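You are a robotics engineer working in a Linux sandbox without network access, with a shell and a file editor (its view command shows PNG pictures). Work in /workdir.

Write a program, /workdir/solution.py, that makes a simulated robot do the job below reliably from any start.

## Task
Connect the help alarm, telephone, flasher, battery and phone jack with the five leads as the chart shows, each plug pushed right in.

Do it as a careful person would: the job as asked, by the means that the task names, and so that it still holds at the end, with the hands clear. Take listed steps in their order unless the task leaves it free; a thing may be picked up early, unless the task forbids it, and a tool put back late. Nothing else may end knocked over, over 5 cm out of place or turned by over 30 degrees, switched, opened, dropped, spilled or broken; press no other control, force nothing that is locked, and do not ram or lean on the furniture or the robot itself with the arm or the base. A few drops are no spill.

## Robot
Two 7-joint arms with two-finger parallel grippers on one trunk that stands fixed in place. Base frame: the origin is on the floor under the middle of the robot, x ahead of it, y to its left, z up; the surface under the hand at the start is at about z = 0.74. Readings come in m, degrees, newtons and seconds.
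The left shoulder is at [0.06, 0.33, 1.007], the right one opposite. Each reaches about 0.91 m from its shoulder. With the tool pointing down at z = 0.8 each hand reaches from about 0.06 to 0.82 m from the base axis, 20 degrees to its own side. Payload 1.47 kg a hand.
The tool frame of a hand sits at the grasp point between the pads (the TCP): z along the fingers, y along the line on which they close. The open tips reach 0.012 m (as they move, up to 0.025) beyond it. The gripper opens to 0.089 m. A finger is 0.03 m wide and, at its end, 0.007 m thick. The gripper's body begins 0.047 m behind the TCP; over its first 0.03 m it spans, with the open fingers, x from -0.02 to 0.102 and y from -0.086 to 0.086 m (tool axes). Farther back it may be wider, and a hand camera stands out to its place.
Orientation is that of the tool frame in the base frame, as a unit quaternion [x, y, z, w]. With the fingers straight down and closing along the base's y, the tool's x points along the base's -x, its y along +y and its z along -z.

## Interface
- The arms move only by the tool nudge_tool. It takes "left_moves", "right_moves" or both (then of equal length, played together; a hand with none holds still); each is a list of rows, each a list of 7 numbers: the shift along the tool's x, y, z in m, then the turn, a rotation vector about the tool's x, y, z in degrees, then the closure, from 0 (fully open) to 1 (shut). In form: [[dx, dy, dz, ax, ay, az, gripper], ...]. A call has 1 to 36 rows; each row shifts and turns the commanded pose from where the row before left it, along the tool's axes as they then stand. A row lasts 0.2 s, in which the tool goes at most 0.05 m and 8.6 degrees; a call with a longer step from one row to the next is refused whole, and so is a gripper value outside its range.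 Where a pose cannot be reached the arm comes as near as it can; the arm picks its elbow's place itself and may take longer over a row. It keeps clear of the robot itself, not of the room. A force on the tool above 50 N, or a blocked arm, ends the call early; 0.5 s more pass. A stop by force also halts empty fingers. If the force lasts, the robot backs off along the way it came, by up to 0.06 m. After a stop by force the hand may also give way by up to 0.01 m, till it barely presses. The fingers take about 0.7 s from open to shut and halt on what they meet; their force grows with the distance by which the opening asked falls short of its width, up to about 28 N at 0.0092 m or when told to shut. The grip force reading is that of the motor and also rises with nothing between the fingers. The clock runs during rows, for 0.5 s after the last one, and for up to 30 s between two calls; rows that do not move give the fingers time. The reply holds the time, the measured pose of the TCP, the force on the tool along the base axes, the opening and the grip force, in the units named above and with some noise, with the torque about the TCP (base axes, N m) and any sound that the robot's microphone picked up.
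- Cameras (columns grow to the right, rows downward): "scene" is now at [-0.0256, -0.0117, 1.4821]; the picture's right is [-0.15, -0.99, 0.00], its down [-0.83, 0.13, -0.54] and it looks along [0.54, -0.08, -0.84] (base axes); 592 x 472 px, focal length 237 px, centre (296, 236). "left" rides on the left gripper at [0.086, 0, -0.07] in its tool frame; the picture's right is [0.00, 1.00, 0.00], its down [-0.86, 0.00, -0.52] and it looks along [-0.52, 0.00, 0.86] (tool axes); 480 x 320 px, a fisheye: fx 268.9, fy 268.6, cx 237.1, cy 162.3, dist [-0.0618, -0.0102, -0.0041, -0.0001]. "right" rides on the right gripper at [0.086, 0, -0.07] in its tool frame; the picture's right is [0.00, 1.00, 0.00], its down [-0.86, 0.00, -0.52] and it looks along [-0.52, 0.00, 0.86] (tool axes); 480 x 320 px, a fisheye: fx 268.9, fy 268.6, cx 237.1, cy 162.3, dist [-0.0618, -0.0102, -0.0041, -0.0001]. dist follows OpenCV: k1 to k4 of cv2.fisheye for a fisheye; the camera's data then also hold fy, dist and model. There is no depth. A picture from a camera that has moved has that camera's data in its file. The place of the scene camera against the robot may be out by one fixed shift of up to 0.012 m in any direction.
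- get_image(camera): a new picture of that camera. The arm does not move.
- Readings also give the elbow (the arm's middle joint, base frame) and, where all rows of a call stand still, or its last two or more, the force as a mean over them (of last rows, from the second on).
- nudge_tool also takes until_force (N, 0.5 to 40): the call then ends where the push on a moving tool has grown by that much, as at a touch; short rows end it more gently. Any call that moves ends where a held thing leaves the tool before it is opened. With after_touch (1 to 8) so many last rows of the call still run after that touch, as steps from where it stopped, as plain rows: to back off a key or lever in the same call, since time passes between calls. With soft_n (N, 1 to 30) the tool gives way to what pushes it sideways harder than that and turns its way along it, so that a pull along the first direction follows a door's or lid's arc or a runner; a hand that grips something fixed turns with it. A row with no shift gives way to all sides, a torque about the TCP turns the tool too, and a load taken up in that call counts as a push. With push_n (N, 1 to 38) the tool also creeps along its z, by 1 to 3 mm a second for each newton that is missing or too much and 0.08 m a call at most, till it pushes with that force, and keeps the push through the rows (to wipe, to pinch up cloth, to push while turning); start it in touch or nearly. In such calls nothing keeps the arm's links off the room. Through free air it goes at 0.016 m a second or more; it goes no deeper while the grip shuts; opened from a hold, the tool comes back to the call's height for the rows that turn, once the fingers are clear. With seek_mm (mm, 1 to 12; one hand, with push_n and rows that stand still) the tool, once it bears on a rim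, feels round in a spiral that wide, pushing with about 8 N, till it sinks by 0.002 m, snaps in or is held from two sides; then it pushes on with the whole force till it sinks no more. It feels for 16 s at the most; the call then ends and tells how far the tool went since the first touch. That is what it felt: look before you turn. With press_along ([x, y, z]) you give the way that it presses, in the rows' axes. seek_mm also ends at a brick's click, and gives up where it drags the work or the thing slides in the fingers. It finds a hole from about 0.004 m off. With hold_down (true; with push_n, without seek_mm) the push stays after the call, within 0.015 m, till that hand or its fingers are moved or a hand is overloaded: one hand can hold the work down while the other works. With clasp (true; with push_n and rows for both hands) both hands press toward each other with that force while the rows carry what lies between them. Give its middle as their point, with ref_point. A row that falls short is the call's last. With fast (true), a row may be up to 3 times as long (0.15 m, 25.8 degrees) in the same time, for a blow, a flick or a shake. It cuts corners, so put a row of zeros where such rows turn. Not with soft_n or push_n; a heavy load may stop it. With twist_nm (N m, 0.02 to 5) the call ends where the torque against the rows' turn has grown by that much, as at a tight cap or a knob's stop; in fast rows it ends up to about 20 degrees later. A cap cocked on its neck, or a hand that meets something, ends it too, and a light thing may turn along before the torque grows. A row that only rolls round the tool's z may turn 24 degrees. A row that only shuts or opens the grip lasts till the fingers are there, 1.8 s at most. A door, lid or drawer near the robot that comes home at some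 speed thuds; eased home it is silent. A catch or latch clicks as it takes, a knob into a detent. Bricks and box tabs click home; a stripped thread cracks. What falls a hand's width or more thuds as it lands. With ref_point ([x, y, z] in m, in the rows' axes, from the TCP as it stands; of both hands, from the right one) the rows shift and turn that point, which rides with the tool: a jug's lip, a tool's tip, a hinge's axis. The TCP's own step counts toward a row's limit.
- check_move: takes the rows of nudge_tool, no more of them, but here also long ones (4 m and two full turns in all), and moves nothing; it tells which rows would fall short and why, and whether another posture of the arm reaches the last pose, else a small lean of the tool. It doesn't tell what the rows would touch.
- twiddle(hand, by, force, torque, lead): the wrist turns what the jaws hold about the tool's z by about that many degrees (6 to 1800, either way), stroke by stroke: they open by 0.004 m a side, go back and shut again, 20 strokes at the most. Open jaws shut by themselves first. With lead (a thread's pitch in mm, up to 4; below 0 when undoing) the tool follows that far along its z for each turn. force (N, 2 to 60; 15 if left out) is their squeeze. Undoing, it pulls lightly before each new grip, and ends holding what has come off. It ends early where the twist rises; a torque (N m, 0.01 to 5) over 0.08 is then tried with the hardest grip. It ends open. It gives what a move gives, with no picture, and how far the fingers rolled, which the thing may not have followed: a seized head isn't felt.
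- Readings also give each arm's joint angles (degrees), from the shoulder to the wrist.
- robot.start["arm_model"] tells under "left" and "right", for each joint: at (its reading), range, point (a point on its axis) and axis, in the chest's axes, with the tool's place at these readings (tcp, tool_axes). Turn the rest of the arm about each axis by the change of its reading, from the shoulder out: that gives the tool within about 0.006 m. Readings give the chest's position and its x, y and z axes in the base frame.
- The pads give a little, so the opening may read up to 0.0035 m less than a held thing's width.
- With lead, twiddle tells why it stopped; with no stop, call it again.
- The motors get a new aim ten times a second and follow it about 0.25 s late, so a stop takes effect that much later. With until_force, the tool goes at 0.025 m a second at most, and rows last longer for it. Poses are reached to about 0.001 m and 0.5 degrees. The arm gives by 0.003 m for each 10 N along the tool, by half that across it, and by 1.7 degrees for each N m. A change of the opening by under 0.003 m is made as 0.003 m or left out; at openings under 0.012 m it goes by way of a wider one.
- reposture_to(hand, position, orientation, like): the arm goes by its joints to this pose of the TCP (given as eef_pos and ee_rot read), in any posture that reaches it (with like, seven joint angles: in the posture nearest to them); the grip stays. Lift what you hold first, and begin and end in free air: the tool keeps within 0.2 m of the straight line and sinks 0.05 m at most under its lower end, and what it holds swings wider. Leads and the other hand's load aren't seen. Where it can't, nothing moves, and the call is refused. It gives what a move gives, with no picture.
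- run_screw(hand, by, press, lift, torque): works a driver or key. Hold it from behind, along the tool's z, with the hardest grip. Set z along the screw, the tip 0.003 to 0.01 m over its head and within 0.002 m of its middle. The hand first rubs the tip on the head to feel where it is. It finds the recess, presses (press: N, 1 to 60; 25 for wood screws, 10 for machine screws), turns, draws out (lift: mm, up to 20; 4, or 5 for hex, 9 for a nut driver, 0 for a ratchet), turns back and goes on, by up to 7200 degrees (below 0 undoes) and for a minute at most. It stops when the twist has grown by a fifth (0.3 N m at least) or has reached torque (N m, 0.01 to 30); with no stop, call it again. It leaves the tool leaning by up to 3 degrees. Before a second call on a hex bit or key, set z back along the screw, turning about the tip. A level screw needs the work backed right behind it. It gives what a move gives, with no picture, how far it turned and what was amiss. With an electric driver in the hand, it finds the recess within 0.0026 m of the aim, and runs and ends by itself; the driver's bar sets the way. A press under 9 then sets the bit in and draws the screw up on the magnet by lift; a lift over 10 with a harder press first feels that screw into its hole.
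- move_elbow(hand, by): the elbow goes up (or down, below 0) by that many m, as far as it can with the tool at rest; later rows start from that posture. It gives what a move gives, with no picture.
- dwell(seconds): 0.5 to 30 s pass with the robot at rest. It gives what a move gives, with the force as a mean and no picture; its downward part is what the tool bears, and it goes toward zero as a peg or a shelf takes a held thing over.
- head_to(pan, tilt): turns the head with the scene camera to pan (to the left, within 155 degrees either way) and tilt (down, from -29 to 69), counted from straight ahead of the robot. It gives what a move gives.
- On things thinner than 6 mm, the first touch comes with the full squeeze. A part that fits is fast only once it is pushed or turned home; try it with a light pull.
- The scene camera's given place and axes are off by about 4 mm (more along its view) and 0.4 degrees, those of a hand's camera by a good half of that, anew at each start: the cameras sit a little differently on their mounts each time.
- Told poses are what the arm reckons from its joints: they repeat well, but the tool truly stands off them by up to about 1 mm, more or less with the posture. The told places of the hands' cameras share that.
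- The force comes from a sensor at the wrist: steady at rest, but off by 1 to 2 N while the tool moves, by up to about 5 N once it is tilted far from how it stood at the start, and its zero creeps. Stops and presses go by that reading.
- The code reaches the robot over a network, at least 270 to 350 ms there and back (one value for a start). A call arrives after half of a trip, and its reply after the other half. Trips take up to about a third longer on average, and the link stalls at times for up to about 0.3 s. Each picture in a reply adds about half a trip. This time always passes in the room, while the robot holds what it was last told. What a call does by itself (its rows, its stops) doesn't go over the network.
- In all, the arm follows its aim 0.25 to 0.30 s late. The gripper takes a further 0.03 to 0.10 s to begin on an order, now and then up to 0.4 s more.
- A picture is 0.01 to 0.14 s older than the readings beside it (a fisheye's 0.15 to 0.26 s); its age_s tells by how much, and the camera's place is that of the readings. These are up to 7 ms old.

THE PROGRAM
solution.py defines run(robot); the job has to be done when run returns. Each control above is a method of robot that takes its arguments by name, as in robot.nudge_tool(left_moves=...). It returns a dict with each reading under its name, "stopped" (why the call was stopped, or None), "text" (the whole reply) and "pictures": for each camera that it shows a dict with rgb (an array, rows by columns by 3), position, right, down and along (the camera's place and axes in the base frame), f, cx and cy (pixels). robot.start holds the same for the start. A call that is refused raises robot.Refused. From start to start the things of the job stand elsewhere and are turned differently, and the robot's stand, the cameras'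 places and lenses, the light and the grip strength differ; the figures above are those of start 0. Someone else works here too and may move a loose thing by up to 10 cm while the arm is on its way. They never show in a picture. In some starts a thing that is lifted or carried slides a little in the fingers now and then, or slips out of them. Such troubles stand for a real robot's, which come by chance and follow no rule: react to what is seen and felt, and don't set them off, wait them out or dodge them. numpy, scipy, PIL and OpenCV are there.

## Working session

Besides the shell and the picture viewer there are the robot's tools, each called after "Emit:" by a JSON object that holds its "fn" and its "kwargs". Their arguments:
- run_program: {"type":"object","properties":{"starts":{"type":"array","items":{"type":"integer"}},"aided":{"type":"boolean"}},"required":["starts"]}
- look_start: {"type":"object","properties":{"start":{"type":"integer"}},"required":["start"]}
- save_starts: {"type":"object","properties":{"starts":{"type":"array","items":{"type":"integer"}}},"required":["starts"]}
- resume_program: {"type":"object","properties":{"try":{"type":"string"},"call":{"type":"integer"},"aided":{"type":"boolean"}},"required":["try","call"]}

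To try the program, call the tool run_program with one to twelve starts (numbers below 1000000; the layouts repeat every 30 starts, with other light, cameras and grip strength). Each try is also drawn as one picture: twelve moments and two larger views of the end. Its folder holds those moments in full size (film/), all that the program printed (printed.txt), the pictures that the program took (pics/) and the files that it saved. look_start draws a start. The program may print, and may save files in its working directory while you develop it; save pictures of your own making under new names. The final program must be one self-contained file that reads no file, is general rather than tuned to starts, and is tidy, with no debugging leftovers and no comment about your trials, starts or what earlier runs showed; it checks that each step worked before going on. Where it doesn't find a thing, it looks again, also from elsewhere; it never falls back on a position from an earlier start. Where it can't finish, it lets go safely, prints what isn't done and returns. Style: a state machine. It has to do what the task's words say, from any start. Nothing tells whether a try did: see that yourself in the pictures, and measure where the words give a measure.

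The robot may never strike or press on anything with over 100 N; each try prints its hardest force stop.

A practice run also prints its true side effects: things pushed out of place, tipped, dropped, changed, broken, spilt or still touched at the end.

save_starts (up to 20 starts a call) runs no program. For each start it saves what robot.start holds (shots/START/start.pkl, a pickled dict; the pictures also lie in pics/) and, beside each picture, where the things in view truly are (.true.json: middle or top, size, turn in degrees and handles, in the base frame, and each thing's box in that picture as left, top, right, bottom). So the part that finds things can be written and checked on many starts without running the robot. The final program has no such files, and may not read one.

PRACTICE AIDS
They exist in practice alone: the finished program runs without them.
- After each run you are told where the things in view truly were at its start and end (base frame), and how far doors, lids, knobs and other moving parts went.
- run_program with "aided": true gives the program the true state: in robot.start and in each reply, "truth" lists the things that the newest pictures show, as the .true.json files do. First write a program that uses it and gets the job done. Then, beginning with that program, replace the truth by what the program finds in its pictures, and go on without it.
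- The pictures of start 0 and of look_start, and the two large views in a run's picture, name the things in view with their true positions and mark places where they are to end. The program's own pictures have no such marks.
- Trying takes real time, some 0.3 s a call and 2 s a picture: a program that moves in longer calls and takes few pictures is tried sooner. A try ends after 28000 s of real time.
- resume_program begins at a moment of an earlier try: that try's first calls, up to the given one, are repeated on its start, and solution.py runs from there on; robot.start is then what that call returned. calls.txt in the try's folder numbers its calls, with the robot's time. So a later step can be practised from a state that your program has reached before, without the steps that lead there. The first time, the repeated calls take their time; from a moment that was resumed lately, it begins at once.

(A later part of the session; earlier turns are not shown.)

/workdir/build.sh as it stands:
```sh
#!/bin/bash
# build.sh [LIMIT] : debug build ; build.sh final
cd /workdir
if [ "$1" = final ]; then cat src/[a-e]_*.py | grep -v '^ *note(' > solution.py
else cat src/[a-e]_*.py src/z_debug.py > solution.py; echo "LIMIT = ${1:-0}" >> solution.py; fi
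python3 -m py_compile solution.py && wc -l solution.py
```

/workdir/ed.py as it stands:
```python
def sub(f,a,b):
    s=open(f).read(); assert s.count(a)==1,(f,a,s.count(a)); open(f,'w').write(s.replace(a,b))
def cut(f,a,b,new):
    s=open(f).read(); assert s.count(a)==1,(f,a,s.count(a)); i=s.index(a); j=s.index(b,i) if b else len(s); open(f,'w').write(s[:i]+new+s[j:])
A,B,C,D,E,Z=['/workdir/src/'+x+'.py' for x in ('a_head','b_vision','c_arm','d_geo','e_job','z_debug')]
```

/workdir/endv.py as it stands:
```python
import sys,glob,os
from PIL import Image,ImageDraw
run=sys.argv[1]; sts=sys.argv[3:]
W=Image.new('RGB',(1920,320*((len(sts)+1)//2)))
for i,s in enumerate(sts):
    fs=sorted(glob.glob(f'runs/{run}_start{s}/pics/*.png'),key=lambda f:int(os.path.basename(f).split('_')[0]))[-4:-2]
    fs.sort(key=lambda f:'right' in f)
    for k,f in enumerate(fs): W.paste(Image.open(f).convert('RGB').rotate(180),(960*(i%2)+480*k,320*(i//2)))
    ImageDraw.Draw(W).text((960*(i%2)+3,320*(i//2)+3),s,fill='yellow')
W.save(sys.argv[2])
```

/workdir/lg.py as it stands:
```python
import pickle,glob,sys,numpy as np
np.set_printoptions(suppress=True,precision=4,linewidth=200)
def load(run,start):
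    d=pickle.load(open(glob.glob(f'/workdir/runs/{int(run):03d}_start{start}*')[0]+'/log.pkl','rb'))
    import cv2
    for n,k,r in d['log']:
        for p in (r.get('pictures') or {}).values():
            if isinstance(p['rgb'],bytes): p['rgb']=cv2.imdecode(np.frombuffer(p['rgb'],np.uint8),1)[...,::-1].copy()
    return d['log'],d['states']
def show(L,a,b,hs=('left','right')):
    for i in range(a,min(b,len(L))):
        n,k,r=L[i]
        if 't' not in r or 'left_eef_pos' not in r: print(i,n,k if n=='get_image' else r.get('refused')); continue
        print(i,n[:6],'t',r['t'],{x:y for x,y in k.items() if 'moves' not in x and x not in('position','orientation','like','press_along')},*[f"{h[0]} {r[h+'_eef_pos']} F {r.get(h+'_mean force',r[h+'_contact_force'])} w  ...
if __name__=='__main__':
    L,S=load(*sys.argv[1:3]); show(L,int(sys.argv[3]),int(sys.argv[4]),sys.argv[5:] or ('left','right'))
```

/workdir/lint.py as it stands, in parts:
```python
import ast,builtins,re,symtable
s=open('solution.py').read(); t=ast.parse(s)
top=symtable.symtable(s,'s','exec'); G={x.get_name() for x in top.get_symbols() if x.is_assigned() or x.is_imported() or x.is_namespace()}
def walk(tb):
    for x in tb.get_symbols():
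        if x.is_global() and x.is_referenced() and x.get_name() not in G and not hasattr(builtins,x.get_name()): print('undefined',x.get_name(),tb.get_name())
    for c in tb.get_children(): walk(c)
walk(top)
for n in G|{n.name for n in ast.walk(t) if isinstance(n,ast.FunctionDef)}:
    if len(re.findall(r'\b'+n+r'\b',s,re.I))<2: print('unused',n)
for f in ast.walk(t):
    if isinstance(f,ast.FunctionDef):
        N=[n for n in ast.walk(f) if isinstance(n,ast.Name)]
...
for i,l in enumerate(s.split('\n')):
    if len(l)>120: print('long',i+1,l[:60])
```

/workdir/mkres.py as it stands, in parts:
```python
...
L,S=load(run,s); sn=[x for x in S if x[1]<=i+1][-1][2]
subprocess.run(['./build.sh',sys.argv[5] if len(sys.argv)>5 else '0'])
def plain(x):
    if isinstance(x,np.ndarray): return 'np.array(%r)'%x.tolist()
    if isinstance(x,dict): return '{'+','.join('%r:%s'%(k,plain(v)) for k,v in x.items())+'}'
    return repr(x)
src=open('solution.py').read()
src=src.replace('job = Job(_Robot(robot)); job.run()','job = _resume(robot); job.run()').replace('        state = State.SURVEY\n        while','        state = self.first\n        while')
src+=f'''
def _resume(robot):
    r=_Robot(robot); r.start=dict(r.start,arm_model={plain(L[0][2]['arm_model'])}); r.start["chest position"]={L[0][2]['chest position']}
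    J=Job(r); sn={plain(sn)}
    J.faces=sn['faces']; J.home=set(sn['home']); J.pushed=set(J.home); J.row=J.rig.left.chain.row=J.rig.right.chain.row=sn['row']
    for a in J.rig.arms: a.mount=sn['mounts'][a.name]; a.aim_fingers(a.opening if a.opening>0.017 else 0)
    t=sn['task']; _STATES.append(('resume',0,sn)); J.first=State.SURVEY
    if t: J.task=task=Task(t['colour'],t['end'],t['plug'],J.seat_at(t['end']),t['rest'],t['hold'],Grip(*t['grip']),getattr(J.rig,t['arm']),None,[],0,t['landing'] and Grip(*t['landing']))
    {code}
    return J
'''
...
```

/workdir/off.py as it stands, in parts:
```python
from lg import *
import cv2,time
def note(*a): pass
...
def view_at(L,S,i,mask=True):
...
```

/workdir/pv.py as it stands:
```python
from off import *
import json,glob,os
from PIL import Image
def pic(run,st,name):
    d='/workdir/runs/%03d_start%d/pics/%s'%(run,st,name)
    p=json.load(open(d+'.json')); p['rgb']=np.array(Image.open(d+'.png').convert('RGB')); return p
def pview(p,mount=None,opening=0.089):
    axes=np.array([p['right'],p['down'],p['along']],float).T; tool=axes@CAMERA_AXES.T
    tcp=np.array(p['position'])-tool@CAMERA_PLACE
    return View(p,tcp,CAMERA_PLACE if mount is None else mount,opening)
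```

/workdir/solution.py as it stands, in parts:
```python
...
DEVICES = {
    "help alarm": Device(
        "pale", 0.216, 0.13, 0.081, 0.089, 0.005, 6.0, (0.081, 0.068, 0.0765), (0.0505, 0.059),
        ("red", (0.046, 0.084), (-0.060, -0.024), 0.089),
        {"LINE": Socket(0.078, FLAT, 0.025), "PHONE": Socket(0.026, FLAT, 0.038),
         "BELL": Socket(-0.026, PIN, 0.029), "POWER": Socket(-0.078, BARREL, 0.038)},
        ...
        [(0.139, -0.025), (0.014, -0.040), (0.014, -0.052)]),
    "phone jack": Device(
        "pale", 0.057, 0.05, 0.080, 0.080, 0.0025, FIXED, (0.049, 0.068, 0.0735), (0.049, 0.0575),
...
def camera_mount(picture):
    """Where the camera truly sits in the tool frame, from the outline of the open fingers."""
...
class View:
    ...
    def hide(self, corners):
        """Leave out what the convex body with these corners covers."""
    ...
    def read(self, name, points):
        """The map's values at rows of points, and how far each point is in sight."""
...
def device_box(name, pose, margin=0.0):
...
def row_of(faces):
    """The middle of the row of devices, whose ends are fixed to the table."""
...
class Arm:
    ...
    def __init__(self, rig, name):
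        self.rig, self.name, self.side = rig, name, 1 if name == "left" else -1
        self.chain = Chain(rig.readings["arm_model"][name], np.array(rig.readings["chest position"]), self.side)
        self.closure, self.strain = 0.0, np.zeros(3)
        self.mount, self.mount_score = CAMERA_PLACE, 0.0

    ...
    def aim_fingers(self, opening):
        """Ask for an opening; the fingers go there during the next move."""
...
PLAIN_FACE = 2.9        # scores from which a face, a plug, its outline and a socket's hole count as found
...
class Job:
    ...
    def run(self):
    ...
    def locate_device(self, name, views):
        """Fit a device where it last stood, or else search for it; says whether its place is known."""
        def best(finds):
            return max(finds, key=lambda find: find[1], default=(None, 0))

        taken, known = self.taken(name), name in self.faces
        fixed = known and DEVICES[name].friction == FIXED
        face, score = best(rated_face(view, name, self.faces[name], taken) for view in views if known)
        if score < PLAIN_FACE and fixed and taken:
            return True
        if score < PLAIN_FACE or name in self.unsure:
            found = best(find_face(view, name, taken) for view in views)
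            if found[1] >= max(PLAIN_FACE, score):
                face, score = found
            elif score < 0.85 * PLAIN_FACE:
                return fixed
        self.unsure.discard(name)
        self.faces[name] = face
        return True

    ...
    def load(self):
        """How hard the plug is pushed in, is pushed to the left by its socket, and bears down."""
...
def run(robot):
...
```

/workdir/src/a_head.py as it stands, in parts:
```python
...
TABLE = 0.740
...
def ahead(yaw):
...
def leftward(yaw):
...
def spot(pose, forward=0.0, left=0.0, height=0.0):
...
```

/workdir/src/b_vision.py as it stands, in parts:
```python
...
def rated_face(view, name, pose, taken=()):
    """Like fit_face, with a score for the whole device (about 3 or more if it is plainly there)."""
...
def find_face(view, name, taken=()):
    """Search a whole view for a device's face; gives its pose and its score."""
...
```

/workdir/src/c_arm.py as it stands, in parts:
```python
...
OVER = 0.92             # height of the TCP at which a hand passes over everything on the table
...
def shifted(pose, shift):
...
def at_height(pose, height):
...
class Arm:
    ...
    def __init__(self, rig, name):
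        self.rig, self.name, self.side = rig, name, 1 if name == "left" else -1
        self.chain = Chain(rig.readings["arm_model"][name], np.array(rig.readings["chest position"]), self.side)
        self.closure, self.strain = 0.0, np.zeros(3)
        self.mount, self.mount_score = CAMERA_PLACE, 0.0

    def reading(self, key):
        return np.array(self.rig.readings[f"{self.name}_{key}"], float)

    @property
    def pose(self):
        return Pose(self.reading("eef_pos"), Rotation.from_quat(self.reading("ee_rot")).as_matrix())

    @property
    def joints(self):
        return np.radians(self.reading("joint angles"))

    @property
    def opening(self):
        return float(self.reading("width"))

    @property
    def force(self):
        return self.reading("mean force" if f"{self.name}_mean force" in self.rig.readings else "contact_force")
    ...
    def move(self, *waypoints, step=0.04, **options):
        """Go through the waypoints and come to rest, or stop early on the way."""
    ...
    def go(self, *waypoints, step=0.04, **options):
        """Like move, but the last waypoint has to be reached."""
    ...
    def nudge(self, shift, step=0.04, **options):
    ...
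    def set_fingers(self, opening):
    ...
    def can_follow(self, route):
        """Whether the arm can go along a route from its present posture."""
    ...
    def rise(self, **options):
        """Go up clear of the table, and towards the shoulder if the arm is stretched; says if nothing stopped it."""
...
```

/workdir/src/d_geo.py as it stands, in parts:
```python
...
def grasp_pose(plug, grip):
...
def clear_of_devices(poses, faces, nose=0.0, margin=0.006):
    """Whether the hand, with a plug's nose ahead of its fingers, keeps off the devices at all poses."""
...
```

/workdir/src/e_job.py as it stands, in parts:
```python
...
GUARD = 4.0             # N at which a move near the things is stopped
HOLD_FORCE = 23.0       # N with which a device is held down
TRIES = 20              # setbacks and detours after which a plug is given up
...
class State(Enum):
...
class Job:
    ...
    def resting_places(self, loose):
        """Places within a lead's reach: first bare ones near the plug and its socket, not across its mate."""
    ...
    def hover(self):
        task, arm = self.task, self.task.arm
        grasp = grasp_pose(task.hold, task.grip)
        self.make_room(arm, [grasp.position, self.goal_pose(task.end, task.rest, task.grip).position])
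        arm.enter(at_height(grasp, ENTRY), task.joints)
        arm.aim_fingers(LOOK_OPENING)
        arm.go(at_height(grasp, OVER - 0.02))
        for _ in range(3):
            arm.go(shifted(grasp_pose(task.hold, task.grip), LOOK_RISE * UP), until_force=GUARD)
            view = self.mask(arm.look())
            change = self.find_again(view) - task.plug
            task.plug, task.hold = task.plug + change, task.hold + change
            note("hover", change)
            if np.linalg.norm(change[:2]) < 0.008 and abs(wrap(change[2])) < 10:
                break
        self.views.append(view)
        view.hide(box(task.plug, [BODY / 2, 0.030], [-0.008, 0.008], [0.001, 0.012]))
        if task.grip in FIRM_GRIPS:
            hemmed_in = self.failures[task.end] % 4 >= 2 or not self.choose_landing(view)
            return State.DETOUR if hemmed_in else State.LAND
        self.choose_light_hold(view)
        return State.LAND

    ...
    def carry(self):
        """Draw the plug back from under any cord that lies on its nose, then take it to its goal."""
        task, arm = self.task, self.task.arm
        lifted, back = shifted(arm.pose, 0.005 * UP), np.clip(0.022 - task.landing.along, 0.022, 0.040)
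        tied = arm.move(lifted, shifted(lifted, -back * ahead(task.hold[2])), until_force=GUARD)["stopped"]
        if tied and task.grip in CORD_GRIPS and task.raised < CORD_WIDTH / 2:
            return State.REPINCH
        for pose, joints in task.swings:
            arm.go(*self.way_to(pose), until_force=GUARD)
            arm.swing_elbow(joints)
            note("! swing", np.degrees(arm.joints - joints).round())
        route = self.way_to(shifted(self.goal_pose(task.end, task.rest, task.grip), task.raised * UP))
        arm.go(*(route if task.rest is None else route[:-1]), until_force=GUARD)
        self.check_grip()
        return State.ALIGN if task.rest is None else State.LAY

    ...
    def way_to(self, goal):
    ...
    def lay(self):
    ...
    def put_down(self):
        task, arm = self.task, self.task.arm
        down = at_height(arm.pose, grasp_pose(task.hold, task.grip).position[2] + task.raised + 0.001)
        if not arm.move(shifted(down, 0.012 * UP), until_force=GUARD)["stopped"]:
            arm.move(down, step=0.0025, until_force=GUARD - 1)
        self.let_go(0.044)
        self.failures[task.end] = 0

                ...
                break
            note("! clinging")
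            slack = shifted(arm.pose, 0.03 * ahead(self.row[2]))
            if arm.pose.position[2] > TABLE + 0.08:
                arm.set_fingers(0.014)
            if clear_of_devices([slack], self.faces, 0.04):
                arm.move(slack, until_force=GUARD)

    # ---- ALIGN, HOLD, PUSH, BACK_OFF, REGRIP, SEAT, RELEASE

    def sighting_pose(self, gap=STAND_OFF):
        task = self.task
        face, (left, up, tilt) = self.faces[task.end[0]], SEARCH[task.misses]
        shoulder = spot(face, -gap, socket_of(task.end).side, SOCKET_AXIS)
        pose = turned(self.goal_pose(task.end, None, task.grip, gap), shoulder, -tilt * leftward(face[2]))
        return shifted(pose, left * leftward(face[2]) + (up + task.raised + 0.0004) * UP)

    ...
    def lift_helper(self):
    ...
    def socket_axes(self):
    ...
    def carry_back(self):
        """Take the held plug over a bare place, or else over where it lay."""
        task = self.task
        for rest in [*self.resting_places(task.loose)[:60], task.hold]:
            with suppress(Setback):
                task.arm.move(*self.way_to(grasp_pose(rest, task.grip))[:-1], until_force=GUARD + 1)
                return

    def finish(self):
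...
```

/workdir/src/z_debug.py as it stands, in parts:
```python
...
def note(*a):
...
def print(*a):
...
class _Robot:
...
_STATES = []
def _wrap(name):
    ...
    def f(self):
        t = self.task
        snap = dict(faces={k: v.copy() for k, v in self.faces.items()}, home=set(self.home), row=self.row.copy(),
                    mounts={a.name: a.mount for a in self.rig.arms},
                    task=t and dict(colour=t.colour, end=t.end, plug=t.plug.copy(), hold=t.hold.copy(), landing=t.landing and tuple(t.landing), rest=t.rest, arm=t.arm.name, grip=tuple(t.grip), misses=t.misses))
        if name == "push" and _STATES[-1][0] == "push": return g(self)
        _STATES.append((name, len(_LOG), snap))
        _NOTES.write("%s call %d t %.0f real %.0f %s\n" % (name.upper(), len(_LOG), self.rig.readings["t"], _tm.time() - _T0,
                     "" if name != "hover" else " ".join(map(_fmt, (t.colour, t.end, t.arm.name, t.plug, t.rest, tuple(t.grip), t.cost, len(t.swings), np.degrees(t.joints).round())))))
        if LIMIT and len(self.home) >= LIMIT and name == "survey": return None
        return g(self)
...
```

```bash
cd /workdir && export OMP_NUM_THREADS=1 && python3 - <<'E'
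from ed import *
sub(C,'''        self.closure, self.strain = 0.0, np.zeros(3)
''','''        self.closure, self.strain = 0.0, np.zeros(3)
        self.unloaded = self.force      # the force reading in free air
''')
sub(C,'''    @property
    def torque(self):''','''    @property
    def pull(self):
        """The level part of what acts on the hand."""
        return (self.force - self.unloaded) * (1, 1, 0)

    @property
    def torque(self):''')
sub(E,'''HOLD_FORCE =''','''TAUT = 1.2              # N from which a cord counts as pulling at a hand
HOLD_FORCE =''')
sub(E,'''        arm.go(at_height(grasp, OVER - 0.02))
''','''        arm.go(at_height(grasp, OVER - 0.02))
        arm.unloaded = arm.force
''')
sub(E,'''            return State.REPINCH
''','''            return State.REPINCH
        if tied:        # a cord is looped behind the fingers; they can rise out of it once it is slack
            arm.move(lifted, until_force=GUARD + 2)
            self.give_slack()
''')
cut(E,'''        self.let_go(0.044)
''','''    # ---- ALIGN, HOLD''','''        self.give_slack()
        self.let_go(0.044)
        self.failures[task.end] = 0

    def let_go(self, opening, back=0.0):
        """Open the fingers, draw back and rise; a cord that clings to them is given slack until it drops off."""
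        arm = self.task.arm
        arm.set_fingers(max(opening, arm.opening))
        self.task.held = False
        if back:
            arm.nudge(-back * self.socket_axes()[0])
        self.lift_helper()
        for _ in range(10):
            if arm.rise(until_force=GUARD):
                break
            note("! clinging", arm.pose.position, arm.force - arm.unloaded)
            pull = arm.pull
            if arm.pose.position[2] > TABLE + 0.08:
                arm.set_fingers(0.014)
            self.yield_to(pull if np.linalg.norm(pull) > TAUT else ahead(self.row[2]), 0.03)
            self.give_slack()

    def give_slack(self):
        """Go with a cord that pulls at the hand until it no longer does."""
        for _ in range(4):
            pull = self.task.arm.pull
            if np.linalg.norm(pull) < TAUT or not self.yield_to(pull, 0.012):
                break

    def yield_to(self, pull, distance):
        """Move the hand the way it is pulled, or along the row if a device is in the way; says whether it could."""
        arm, sideways = self.task.arm, leftward(self.row[2])
        way = distance * pull / np.linalg.norm(pull)
        for goal in (shifted(arm.pose, way), shifted(arm.pose, (way @ sideways) * sideways)):
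            if clear_of_devices([goal], self.faces, 0.04) and arm.can_follow([goal]):
                note("! yield", pull, goal.position - arm.pose.position)
                arm.move(goal, until_force=GUARD)
                return True
        return False

''')
sub(E,'''        """Take the held plug over a bare place, or else over where it lay."""
        task = self.task
        for rest in [*self.resting_places(task.loose)[:60], task.hold]:
            with suppress(Setback):
                task.arm.move(*self.way_to(grasp_pose(rest, task.grip))[:-1], until_force=GUARD + 1)
                return
''','''        """Take the held plug over a bare place, or else over where it lay, as far as the cords let it."""
        task = self.task
        self.give_slack()
        for rest in [*self.resting_places(task.loose)[:60], task.hold]:
            with suppress(Setback):
                task.arm.move(*self.way_to(grasp_pose(rest, task.grip))[:-1], until_force=GUARD + 1)
                break
        self.give_slack()
''')
E
cat > t21.py <<'E'
from pv import *
d='runs/043_start399/pics/'
fs=sorted(glob.glob(d+'*.png'),key=lambda f:int(f.split('/')[-1].split('_')[0]))
fs=[os.path.basename(f)[:-4] for f in fs if 390<=int(f.split('/')[-1].split('_')[0])<=425]
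true=np.array([0.693,0.073,-43.0]); true[:2]=spot(true,0.013,0.026)[:2]; print(true)
for n in fs:
    p=pic(43,399,n); v=pview(p)
    if p['along'][2]<-0.8: continue
    a=rated_face(v,'help alarm',true,['BELL','POWER']); b=find_face(v,'help alarm',['BELL','POWER'])
    print(n,a[0],round(a[1],2),'|',b[0],round(b[1],2))
E
timeout 100 python3 t21.py
```

```text
[  0.7202   0.0831 -43.    ]
393_right [  0.7244   0.0898 -42.22  ] 1.86 | [ 0.7169  0.2788 -7.    ] 2.15
394_left [  0.7166   0.0858 -41.4   ] 2.56 | [  0.7165   0.0858 -41.4   ] 2.56
401_right [  0.7219   0.0888 -41.7   ] 1.7 | [ 0.7144  0.2834 -3.2   ] 2.21
402_left [  0.7184   0.0844 -43.28  ] 2.53 | [  0.7184   0.0845 -43.42  ] 2.53
409_right [  0.7221   0.0875 -42.4   ] 2.18 | [ 0.6531  0.0015 46.68  ] 2.16
410_left [  0.7174   0.0864 -41.7   ] 2.67 | [  0.7174   0.0863 -41.7   ] 2.66
417_right [  0.7248   0.0905 -41.52  ] 2.18 | [ 0.7125  0.259  -7.18  ] 2.22
419_left [  0.7163   0.0862 -41.52  ] 2.44 | [  0.7163   0.086  -41.56  ] 2.44
```

```bash
cd /workdir && export OMP_NUM_THREADS=1 && python3 - <<'E'
from ed import *
sub(E,'''            if found[1] >= max(PLAIN_FACE, score):
                face, score = found
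            elif score < 0.85 * PLAIN_FACE:
''','''            if found[1] >= max(PLAIN_FACE if self.tries[None] < 2 else FAINT_FACE, score):
                face, score = found
            elif score < FAINT_FACE:
''')
sub(E,'''EMPTY = ''','''FAINT_FACE = 2.465      # enough for a face in its old place, or for one that no look from anywhere shows plainly
EMPTY = ''')
E
cat > mkres2.py <<'E'
from pv import *
import subprocess
subprocess.run(['./build.sh','8'])
L,S=load(37,261); model=L[0][2]['arm_model']
d='runs/043_start399/pics/'
first={h:sorted(f for f in glob.glob(d+'*_%s.png'%h) if '000_' not in f)[0].split('/')[-1][:-4] for h in('left','right')}
mounts={h:camera_mount(pic(43,399,first[h]))[0] for h in first}
home={('flasher','BELL'),('flasher','POWER'),('battery','5 V'),('battery','12 V'),('help alarm','BELL'),('help alarm','POWER'),('phone jack','LINE')}
V=[pview(pic(43,399,'341_left'),mounts['left']),pview(pic(43,399,'342_right'),mounts['right'])]
faces={}
for n in DEVICES:
    f,s=max((find_face(v,n,[l for k,l in home if k==n]) for v in V),key=lambda x:x[1]); faces[n]=f; print(n,f,s)
    for v in V: v.hide(device_box(n,f))
def plain(x):
    if isinstance(x,np.ndarray): return 'np.array(%r)'%x.tolist()
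    if isinstance(x,dict): return '{'+','.join('%r:%s'%(k,plain(v)) for k,v in x.items())+'}'
    return repr(x)
src=open('solution.py').read()
src=src.replace('job = Job(_Robot(robot)); job.run()','job = _resume(robot); job.run()')
src=src.replace("if LIMIT and len(self.home) >= LIMIT and name","if (len(self.home) >= LIMIT or len(_LOG) > 90) and name")
src+=f'''
def _resume(robot):
    r=_Robot(robot); r.start=dict(r.start,arm_model={plain(model)}); r.start.setdefault("chest position",{L[0][2]['chest position']})
    J=Job(r); J.faces={plain(faces)}; J.home={home!r}; J.pushed=set(J.home)
    J.row=J.rig.left.chain.row=J.rig.right.chain.row=row_of(J.faces)
    for a in J.rig.arms: a.mount={plain(mounts)}[a.name]; a.aim_fingers(a.opening)
    _STATES.append(('resume',0,{{}}))
    return J
'''
open('solution.py','w').write(src)
print([load(37,s)[0][0][2]['chest position'] for s in (244,261)], 'chest position' in L[3][2])
E
python3 mkres2.py; sed -n 293,297p runs/043_start399/calls.txt
```

```text
2105 solution.py
help alarm [ 0.7155  0.03   -7.2   ] 3.2683387
battery [  0.6617  -0.1668 -17.82  ] 3.8176708
flasher [ 0.6238 -0.3194 -9.78  ] 3.4468412
telephone [ 0.7063  0.2507 -3.9   ] 3.7371614
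phone jack [ 0.7489  0.39   -9.86  ] 3.5850677
[[0.0, -0.0, 1.0071], [-0.0001, 0.0, 1.0069]] True
293 714.4 s nudge_tool
294 717.5 s reposture_to
295 720.2 s reposture_to
296 721.9 s nudge_tool
297 722.2 s get_image
```

Emit:
{"fn": "resume_program", "kwargs": {"try": "043_start399", "call": 295}}

```text
start 399: the program ran to its end; ended at 977 s after 97 calls; force stops 0; side effects: none; picture: runs/044_start399/film.png
truly, at the start (base frame, m): grey lead middle [0.418, 0.135, 0.742]; grey plug middle [0.531, 0.133, 0.747], turned -120.0 degrees; grey plug middle [0.531, 0.049, 0.747], turned -115.0 degrees; blue lead middle [0.472, 0.369, 0.742]; blue plug middle [0.604, 0.377, 0.746], turned -109.0 degrees; blue plug middle [0.572, 0.282, 0.746], turned -109.0 degrees; yellow lead middle [0.379, -0.204, 0.742]; yellow plug middle [0.487, -0.134, 0.746], turned -82.0 degrees; yellow plug middle [0.511, -0.221, 0.746], turned -75.0 degrees; red lead middle [0.491, 0.129, 0.743]; red plug middle [0.608, 0.195, 0.746], turned -84.0 degrees; red plug middle [0.614, 0.09, 0.746], turned -84.0 degrees; black lead middle [0.488, -0.06, 0.743]; black plug middle [0.604, -0.001, 0.746], turned -85.0 degrees; black plug middle [0.612, -0.1, 0.746], turned -86.0 degrees
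truly, at the end (base frame, m): grey lead middle [0.588, 0.374, 0.751]; grey plug middle [0.658, 0.269, 0.746], turned -113.0 degrees; blue lead middle [0.568, 0.19, 0.75]; blue plug middle [0.607, 0.378, 0.746], turned -44.0 degrees; blue plug middle [0.707, 0.058, 0.776], turned -98.0 degrees; yellow lead middle [0.566, -0.123, 0.755]; yellow plug middle [0.701, 0.006, 0.776], turned -97.0 degrees; red lead middle [0.576, -0.027, 0.755]; red plug middle [0.692, -0.045, 0.776], turned -99.0 degrees; red plug middle [0.657, -0.136, 0.776], turned -108.0 degrees; black lead middle [0.51, -0.238, 0.756]; black plug middle [0.64, -0.189, 0.776], turned -107.0 degrees; backup power pack middle [0.737, -0.19, 0.784], turned -107.0 degrees; help alarm unit middle [0.78, 0.022, 0.785], turned -98.0 degrees; wiring chart middle [0.975, -0.023, 0.908], turned -99.0 degrees; big button telephone middle [0.784, 0.243, 0.795], turned -94.0 degrees
98 not done: the grey lead is not in LINE of the help alarm
98 not done: the blue lead is not in LINE of the telephone
home 8 calls 98 real 2223
```

```bash
cd /workdir && cp solution.py bak/resume_044.py && cp bak/final_042.py solution.py && cmp solution.py runs/043_start399/solution.py && echo restored; ls runs | tail -3; grep -v -E " (face|push|hold|held|plugs|order) " runs/044_start399/notes.txt | cut -c1-200 | head -80; uptime; export OMP_NUM_THREADS=1; python3 endv.py 043 tmp.png 390 393 395 396 397 398 && python3 endv.py 043 tmp2.png 400 402 403 404 417
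```

```text
restored
043_start404
043_start417
044_start399
SURVEY call 1 t 720 real 1591 
CHOOSE call 7 t 725 real 1603 
  7 clearing [help alarm PHONE] [help alarm LINE] 257 189
HOVER call 7 t 725 real 1613 grey [help alarm LINE] left [  0.5855   0.0539 -87.7   ] [ 0.6587  0.2775 -7.2   ] [7 0.0000 0.0010 0.0310] 0.17 0 [ 63.  28. -48.  89.  29.  71. 101.]
  12 hover [-0.0028 -0.0085 -6.3   ]
  14 hover [-0.0005 -0.0002  0.    ]
  14 landings [408 279 426 140 60 34 418 13 29 351 6 19 229]
LAND call 14 t 753 real 1656 
  16 land [7 0.0380 0.0010 0.0190] 0.0005
PICK call 18 t 767 real 1697 
  19 centre [-9.7015  2.4576] 3.00 0.76 0.87
  21 centre [-0.5692  3.877 ] 6.50 0.76 0.88
  22 grip 0.0148 0.0022
CARRY call 22 t 772 real 1735 
  23 ! nudge_tool stopped in row 3 (left hand): the force on the tool changed by as much as was asked; the commanded pose now lies on the row's line, as far along as the tool got None
LAY call 25 t 788 real 1820 
SURVEY call 29 t 804 real 1852 
CHOOSE call 37 t 817 real 1875 
HOVER call 37 t 817 real 1875 blue [help alarm PHONE] left [  0.5776   0.2846 -16.8   ] None [7 0.0000 0.0010 0.0310] 0.27 0 [ -67.   66.  105.  110.  -66.   89. -150.]
  42 hover [ 0.0019 -0.0006  0.    ]
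  42 landings [333 345 320 352 364 375 307 399 502 298 396 52 170]
DETOUR call 42 t 828 real 1889 
HOVER call 42 t 828 real 1891 blue [help alarm PHONE] left [  0.5794   0.284  -16.8   ] [ 0.6097  0.2333 -7.8   ] [0 -0.0250 0.0035 0.0180] 0.19 0 [ 80.  25. -86. 110.  27.  70. 148.]
  47 hover [ 0.0022 -0.0012  0.    ]
  47 holds [[0.0000 27] [-0.0250 19] [0.0200 29] [-0.0880 0] [-0.0720 9] [-0.11 0] [-0.0600 28] [-0.13 0] [-0.0480 63] [-0.0360 120]]
LAND call 47 t 845 real 1915 
  49 ! nudge_tool stopped in row 9 (left hand): the force on the tool changed by as much as was asked; the commanded pose now lies on the row's line, as far along as the tool got None
  49 land [0 0.0000 0.0038 0.0220] 0.0013
PICK call 49 t 853 real 1930 
  50 grip 0.0152 0.0013
CARRY call 50 t 855 real 1936 
LAY call 52 t 863 real 1965 
SURVEY call 56 t 879 real 1989 
CHOOSE call 63 t 892 real 2009 
HOVER call 63 t 892 real 2009 blue [help alarm PHONE] left [  0.6048   0.2366 -15.6   ] None [7 0.0000 0.0010 0.0310] 0.25 0 [ -58.   59.   98.  103.  -62.   84. -148.]
  68 hover [ 0.0022 -0.0003 -0.6   ]
  68 landings [4 4 0 4 4 4 0 0 0 0 0 0 0]
LAND call 68 t 902 real 2023 
  70 land [7 0.0000 0.0010 0.0310] -0.0000
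PICK call 70 t 910 real 2032 
  71 centre [ 2.3998 -0.0183] -1.50 0.87 1.00
  72 grip 0.0152 -0.0000
CARRY call 72 t 912 real 2037 
ALIGN call 74 t 926 real 2087 
  75 hole [-0.0841 -0.1409  0.    ]
  75 align [0.001  0.0012 0.    ] 0.87
HOLD call 75 t 926 real 2089 
ALIGN call 82 t 942 real 2128 
  83 hole [ 0.2725 -0.1484  0.    ]
  83 align [-0.0001 -0.      0.    ] 0.84
PUSH call 84 t 945 real 2140 
  91 ! nudge_tool None snap
SEAT call 91 t 956 real 2181 
RELEASE call 93 t 959 real 2194 
  98 PRINT the blue plug is in PHONE of the help alarm
SURVEY call 98 t 977 real 2223 
  98 PRINT not done: the grey lead is not in LINE of the help alarm
  98 PRINT not done: the blue lead is not in LINE of the telephone
 03:16:22 up 1 day,  6:29,  0 users,  load average: 0.00, 0.00, 0.00
```

View /workdir/tmp.png

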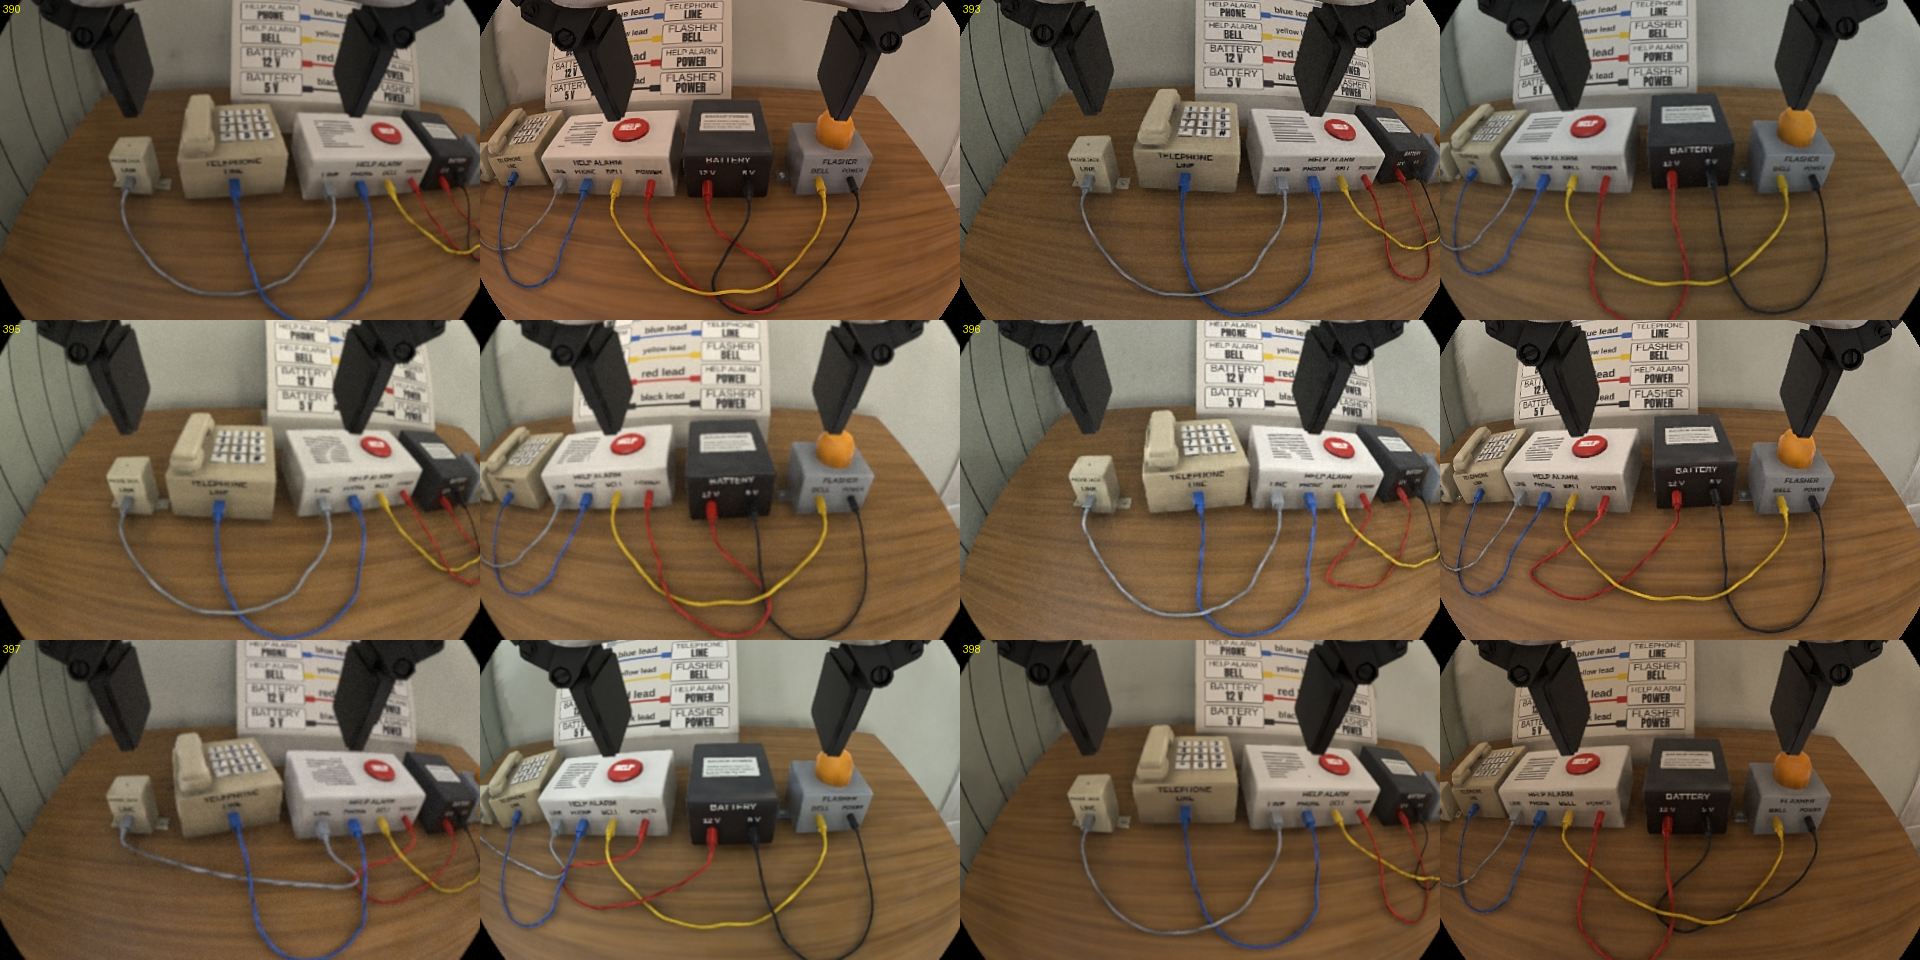

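View /workdir/tmp2.png

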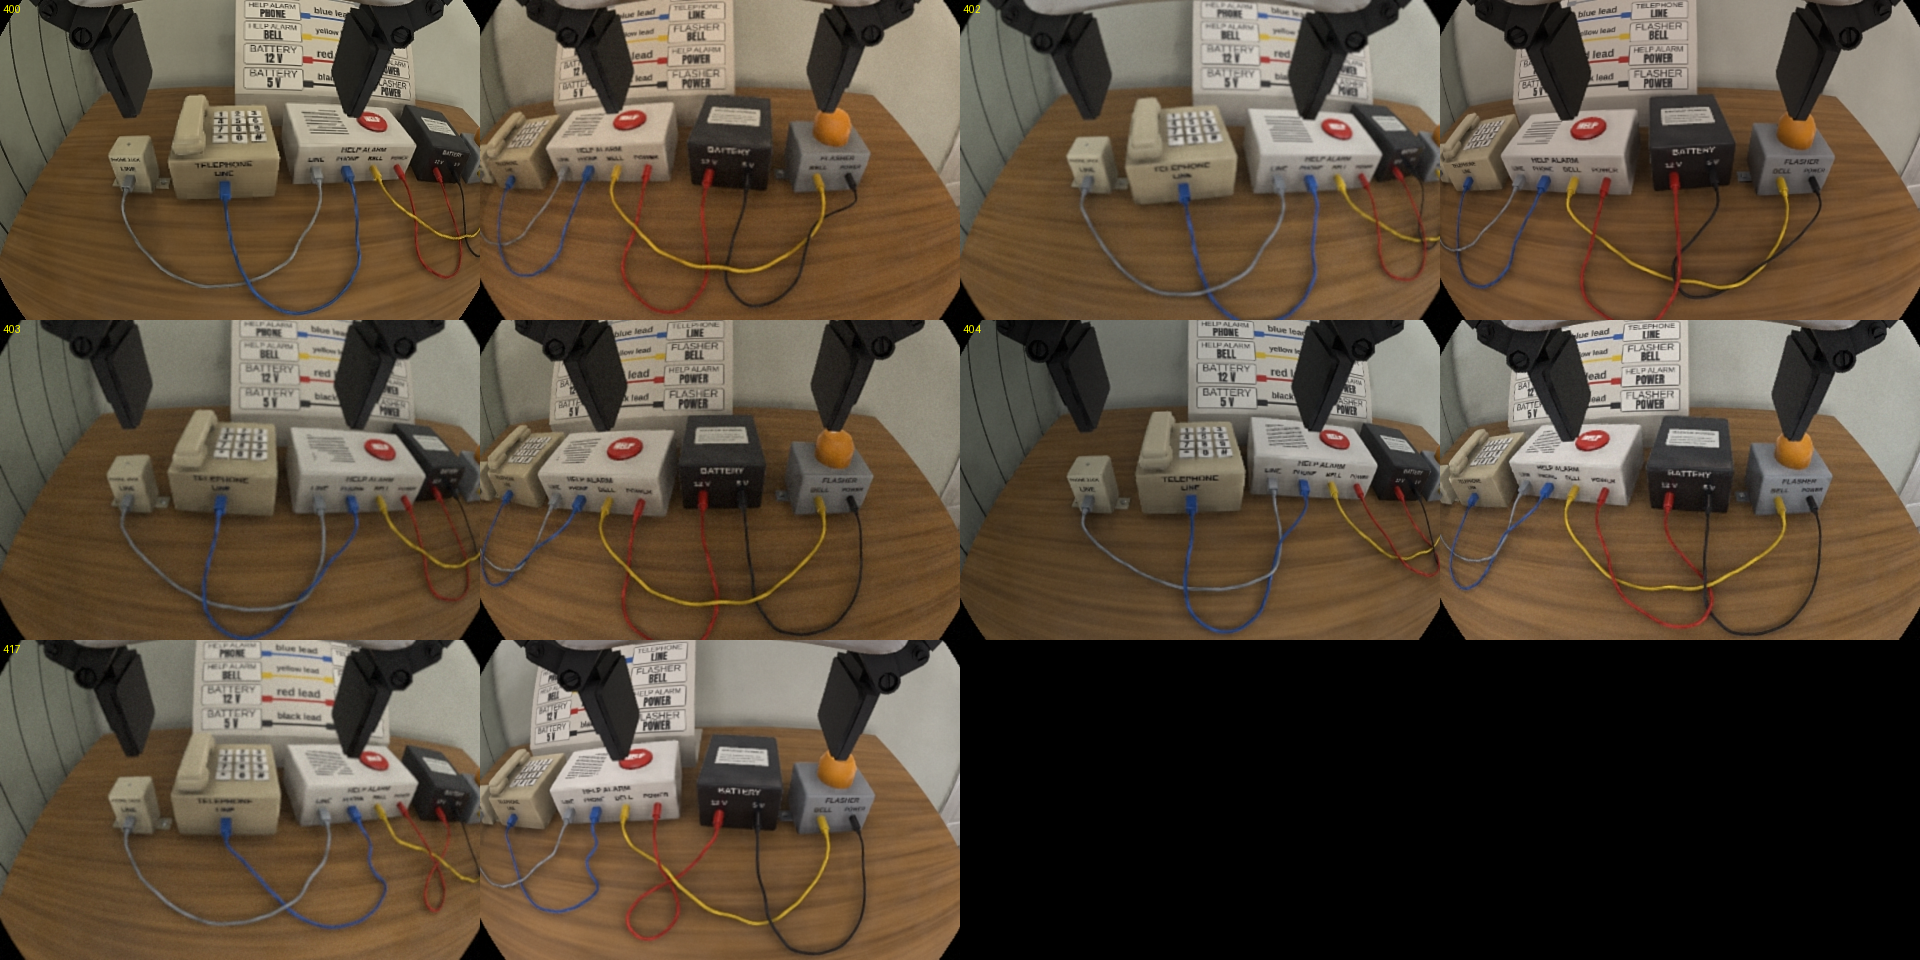

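```bash
cd /workdir && export OMP_NUM_THREADS=1 && python3 lg.py 44 399 21 27 left | cut -c1-150; cat > t22.py <<'E'
import glob,pickle,numpy as np,re,collections
np.set_printoptions(suppress=True,precision=1,linewidth=200)
n=0
for f in sorted(glob.glob('runs/02[6-9]*/log.pkl')+glob.glob('runs/03*/log.pkl')):
    D=pickle.load(open(f,'rb')); L,S=D['log'],D['states']; zero=None
    for (name,a,sn),(nx,b,_) in zip(S,S[1:]):
        t=sn.get('task')
        if not t: continue
        h=t['arm']
        def F(i):
            while 'left_eef_pos' not in L[i][2]: i-=1
            r=L[i][2]; return np.array(r.get(h+'_mean force',r[h+'_contact_force']),float)
        if name=='land': zero=F(a-1)
        if name=='carry' and zero is not None and b>a:
            n+=1; p=np.linalg.norm((F(a)-zero)[:2]); st=bool(L[a][2].get('stopped'))
            if (p>1.2 or st) and t['grip'][1]>-0.03: print(f[5:18],a,'stop' if st else '----','%.1f'%p,nx)
print(n)
C=collections.defaultdict(list)
for f in sorted(glob.glob('runs/03[7-9]*/calls.txt')+glob.glob('runs/04[0-3]*/calls.txt')):
    C[int(re.search(r'start(\d+)',f)[1])%30].append(len(open(f).readlines()))
print(sorted(C.items()))
E
python3 t22.py; ls -ld --time-style=+%H:%M runs/043_start*/film.png runs/044*/film.png | awk '{print $6,$7}' | tr '\n' ' '
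```

```text
21 nudge_ t 771.8 {} l [0.5868, 0.0628, 0.7682] F [-0.18, -1.27, 0.13] w 0.0148  
22 nudge_ t 773.8 {'until_force': 4.0} l [0.588, 0.0742, 0.775] F [0.4, -2.0, 0.0] w 0.0148 stopped in row 3 (left hand): the force on the tool change
23 nudge_ t 775.6 {'until_force': 6.0} l [0.5866, 0.0632, 0.7724] F [-0.65, -0.28, -0.1] w 0.0148  
24 nudge_ t 787.7 {'until_force': 4.0} l [0.6498, 0.2789, 0.8197] F [-0.64, 0.4, 0.26] w 0.0152  
25 nudge_ t 790.5 {'until_force': 4.0} l [0.6499, 0.2787, 0.7827] F [-0.31, 0.49, -0.03] w 0.0152  
26 nudge_ t 792.8 {'until_force': 3.0} l [0.65, 0.2783, 0.7712] F [-0.61, 0.5, -0.06] w 0.0152  
027_start126/ 339 ---- 3.7 align
027_start126/ 402 stop 1.2 lay
027_start129/ 363 stop 1.2 align
028_start143/ 203 stop 0.1 lay
028_start148/ 375 stop 4.2 recover
028_start148/ 450 ---- 2.7 recover
028_start148/ 510 ---- 1.7 recover
028_start151/ 304 stop 2.1 recover
029_start150/ 432 ---- 1.2 align
029_start170/ 189 stop 4.0 align
030_start188/ 70 stop 2.3 recover
030_start188/ 106 ---- 2.4 align
036_start178/ 82 stop 0.3 recover
037_start244/ 137 stop 3.0 recover
815
[(0, [429, 423, 406]), (1, [561, 19, 537, 615]), (2, [441, 479, 414]), (3, [414, 404, 412]), (4, [481, 522, 494]), (5, [409, 629, 412]), (6, [472, 418, 521]), (7, [481, 434, 437]), (8, [464, 456, 454]), (9, [500, 529, 543]), (10, [432, 433, 427]), (11, [461, 568, 473]), (12, [490, 539, 499]), (13, [464, 446]), (14, [475, 468, 460]), (15, [448]), (16, [489, 664, 523]), (17, [488]), (18, [482]), (19, [478, 506]), (20, [539, 473, 468]), (21, [471, 465]), (22, [441]), (23, [442, 438]), (24, [433, 430]), (25, [453]), (26, [479, 483]), (27, [1067, 659, 914]), (28, [662, 736]), (29, [411, 429])]
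00:00 runs/043_start390/film.png 00:00 runs/043_start393/film.png 00:00 runs/043_start395/film.png 00:00 runs/043_start396/film.png 00:00 runs/043_start397/film.png 00:00 runs/043_start398/film.png 00:00 runs/043_start399/film.png 00:00 runs/043_start400/film.png 00:00 runs/043_start402/film.png 00:00 runs/043_start403/film.png 00:00 runs/043_start404/film.png 00:00 runs/043_start417/film.png 00:00 runs/044_start399/film.png 
```

Emit:
{"fn": "save_starts", "kwargs": {"starts": [399]}}

```text
shots/399: start.pkl, pics/000_scene.true.json, pics/000_right.true.json, pics/000_left.true.json
```

```bash
cd /workdir && rm -rf bak/src_044 && cp -r src bak/src_044 && rm -rf src && cp -r bak/src_042 src && python3 - <<'E'
from ed import *
sub(E,'''            return State.REPINCH
''','''            return State.REPINCH
        if tied:        # a cord may be looped behind the fingers; they can rise out of it once it is slack
            arm.move(lifted, until_force=GUARD + 2)
''')
E
./build.sh final; python3 lint.py; diff bak/final_042.py solution.py; cp solution.py bak/final_045.py
for r in 026 027 028 029 030 031 037; do echo -n "$r n=$(ls -d runs/${r}_* | wc -l) end $(stat -c %z runs/${r}_*/film.png | sort | tail -1 | cut -c12-16) real: "; grep -h -o "real [0-9]*" runs/${r}_*/printed.txt | cut -c6- | awk '{printf "%d ",$1/60}'; echo; done; ls -l --time-style=+%H:%M bak | awk '{print $6,$7}' | grep -E "02[6-9]|03[0-7]" | tr '\n' ' '
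```

```text
1991 solution.py
1743a1744,1745
>         if tied:        # a cord may be looped behind the fingers; they can rise out of it once it is slack
>             arm.move(lifted, until_force=GUARD + 2)
026 n=1 end 06:15 real: 11 
027 n=12 end 08:16 real: 114 42 41 74 42 47 67 63 48 51 67 66 
028 n=12 end 10:04 real: 55 51 43 66 46 57 76 63 85 59 56 72 
029 n=12 end 12:00 real: 46 52 48 41 54 41 46 57 43 48 47 78 
030 n=1 end 13:05 real: 53 
031 n=12 end 15:27 real: 38 37 47 58 127 43 42 46 57 137 61 42 
037 n=12 end 19:40 real: 40 48 38 48 40 46 45 49 45 41 66 39 
15:34 solution_031_debug.py 06:18 src_027 08:35 src_028 10:39 src_029 13:06 src_031 18:28 src_036 19:46 src_037 
```

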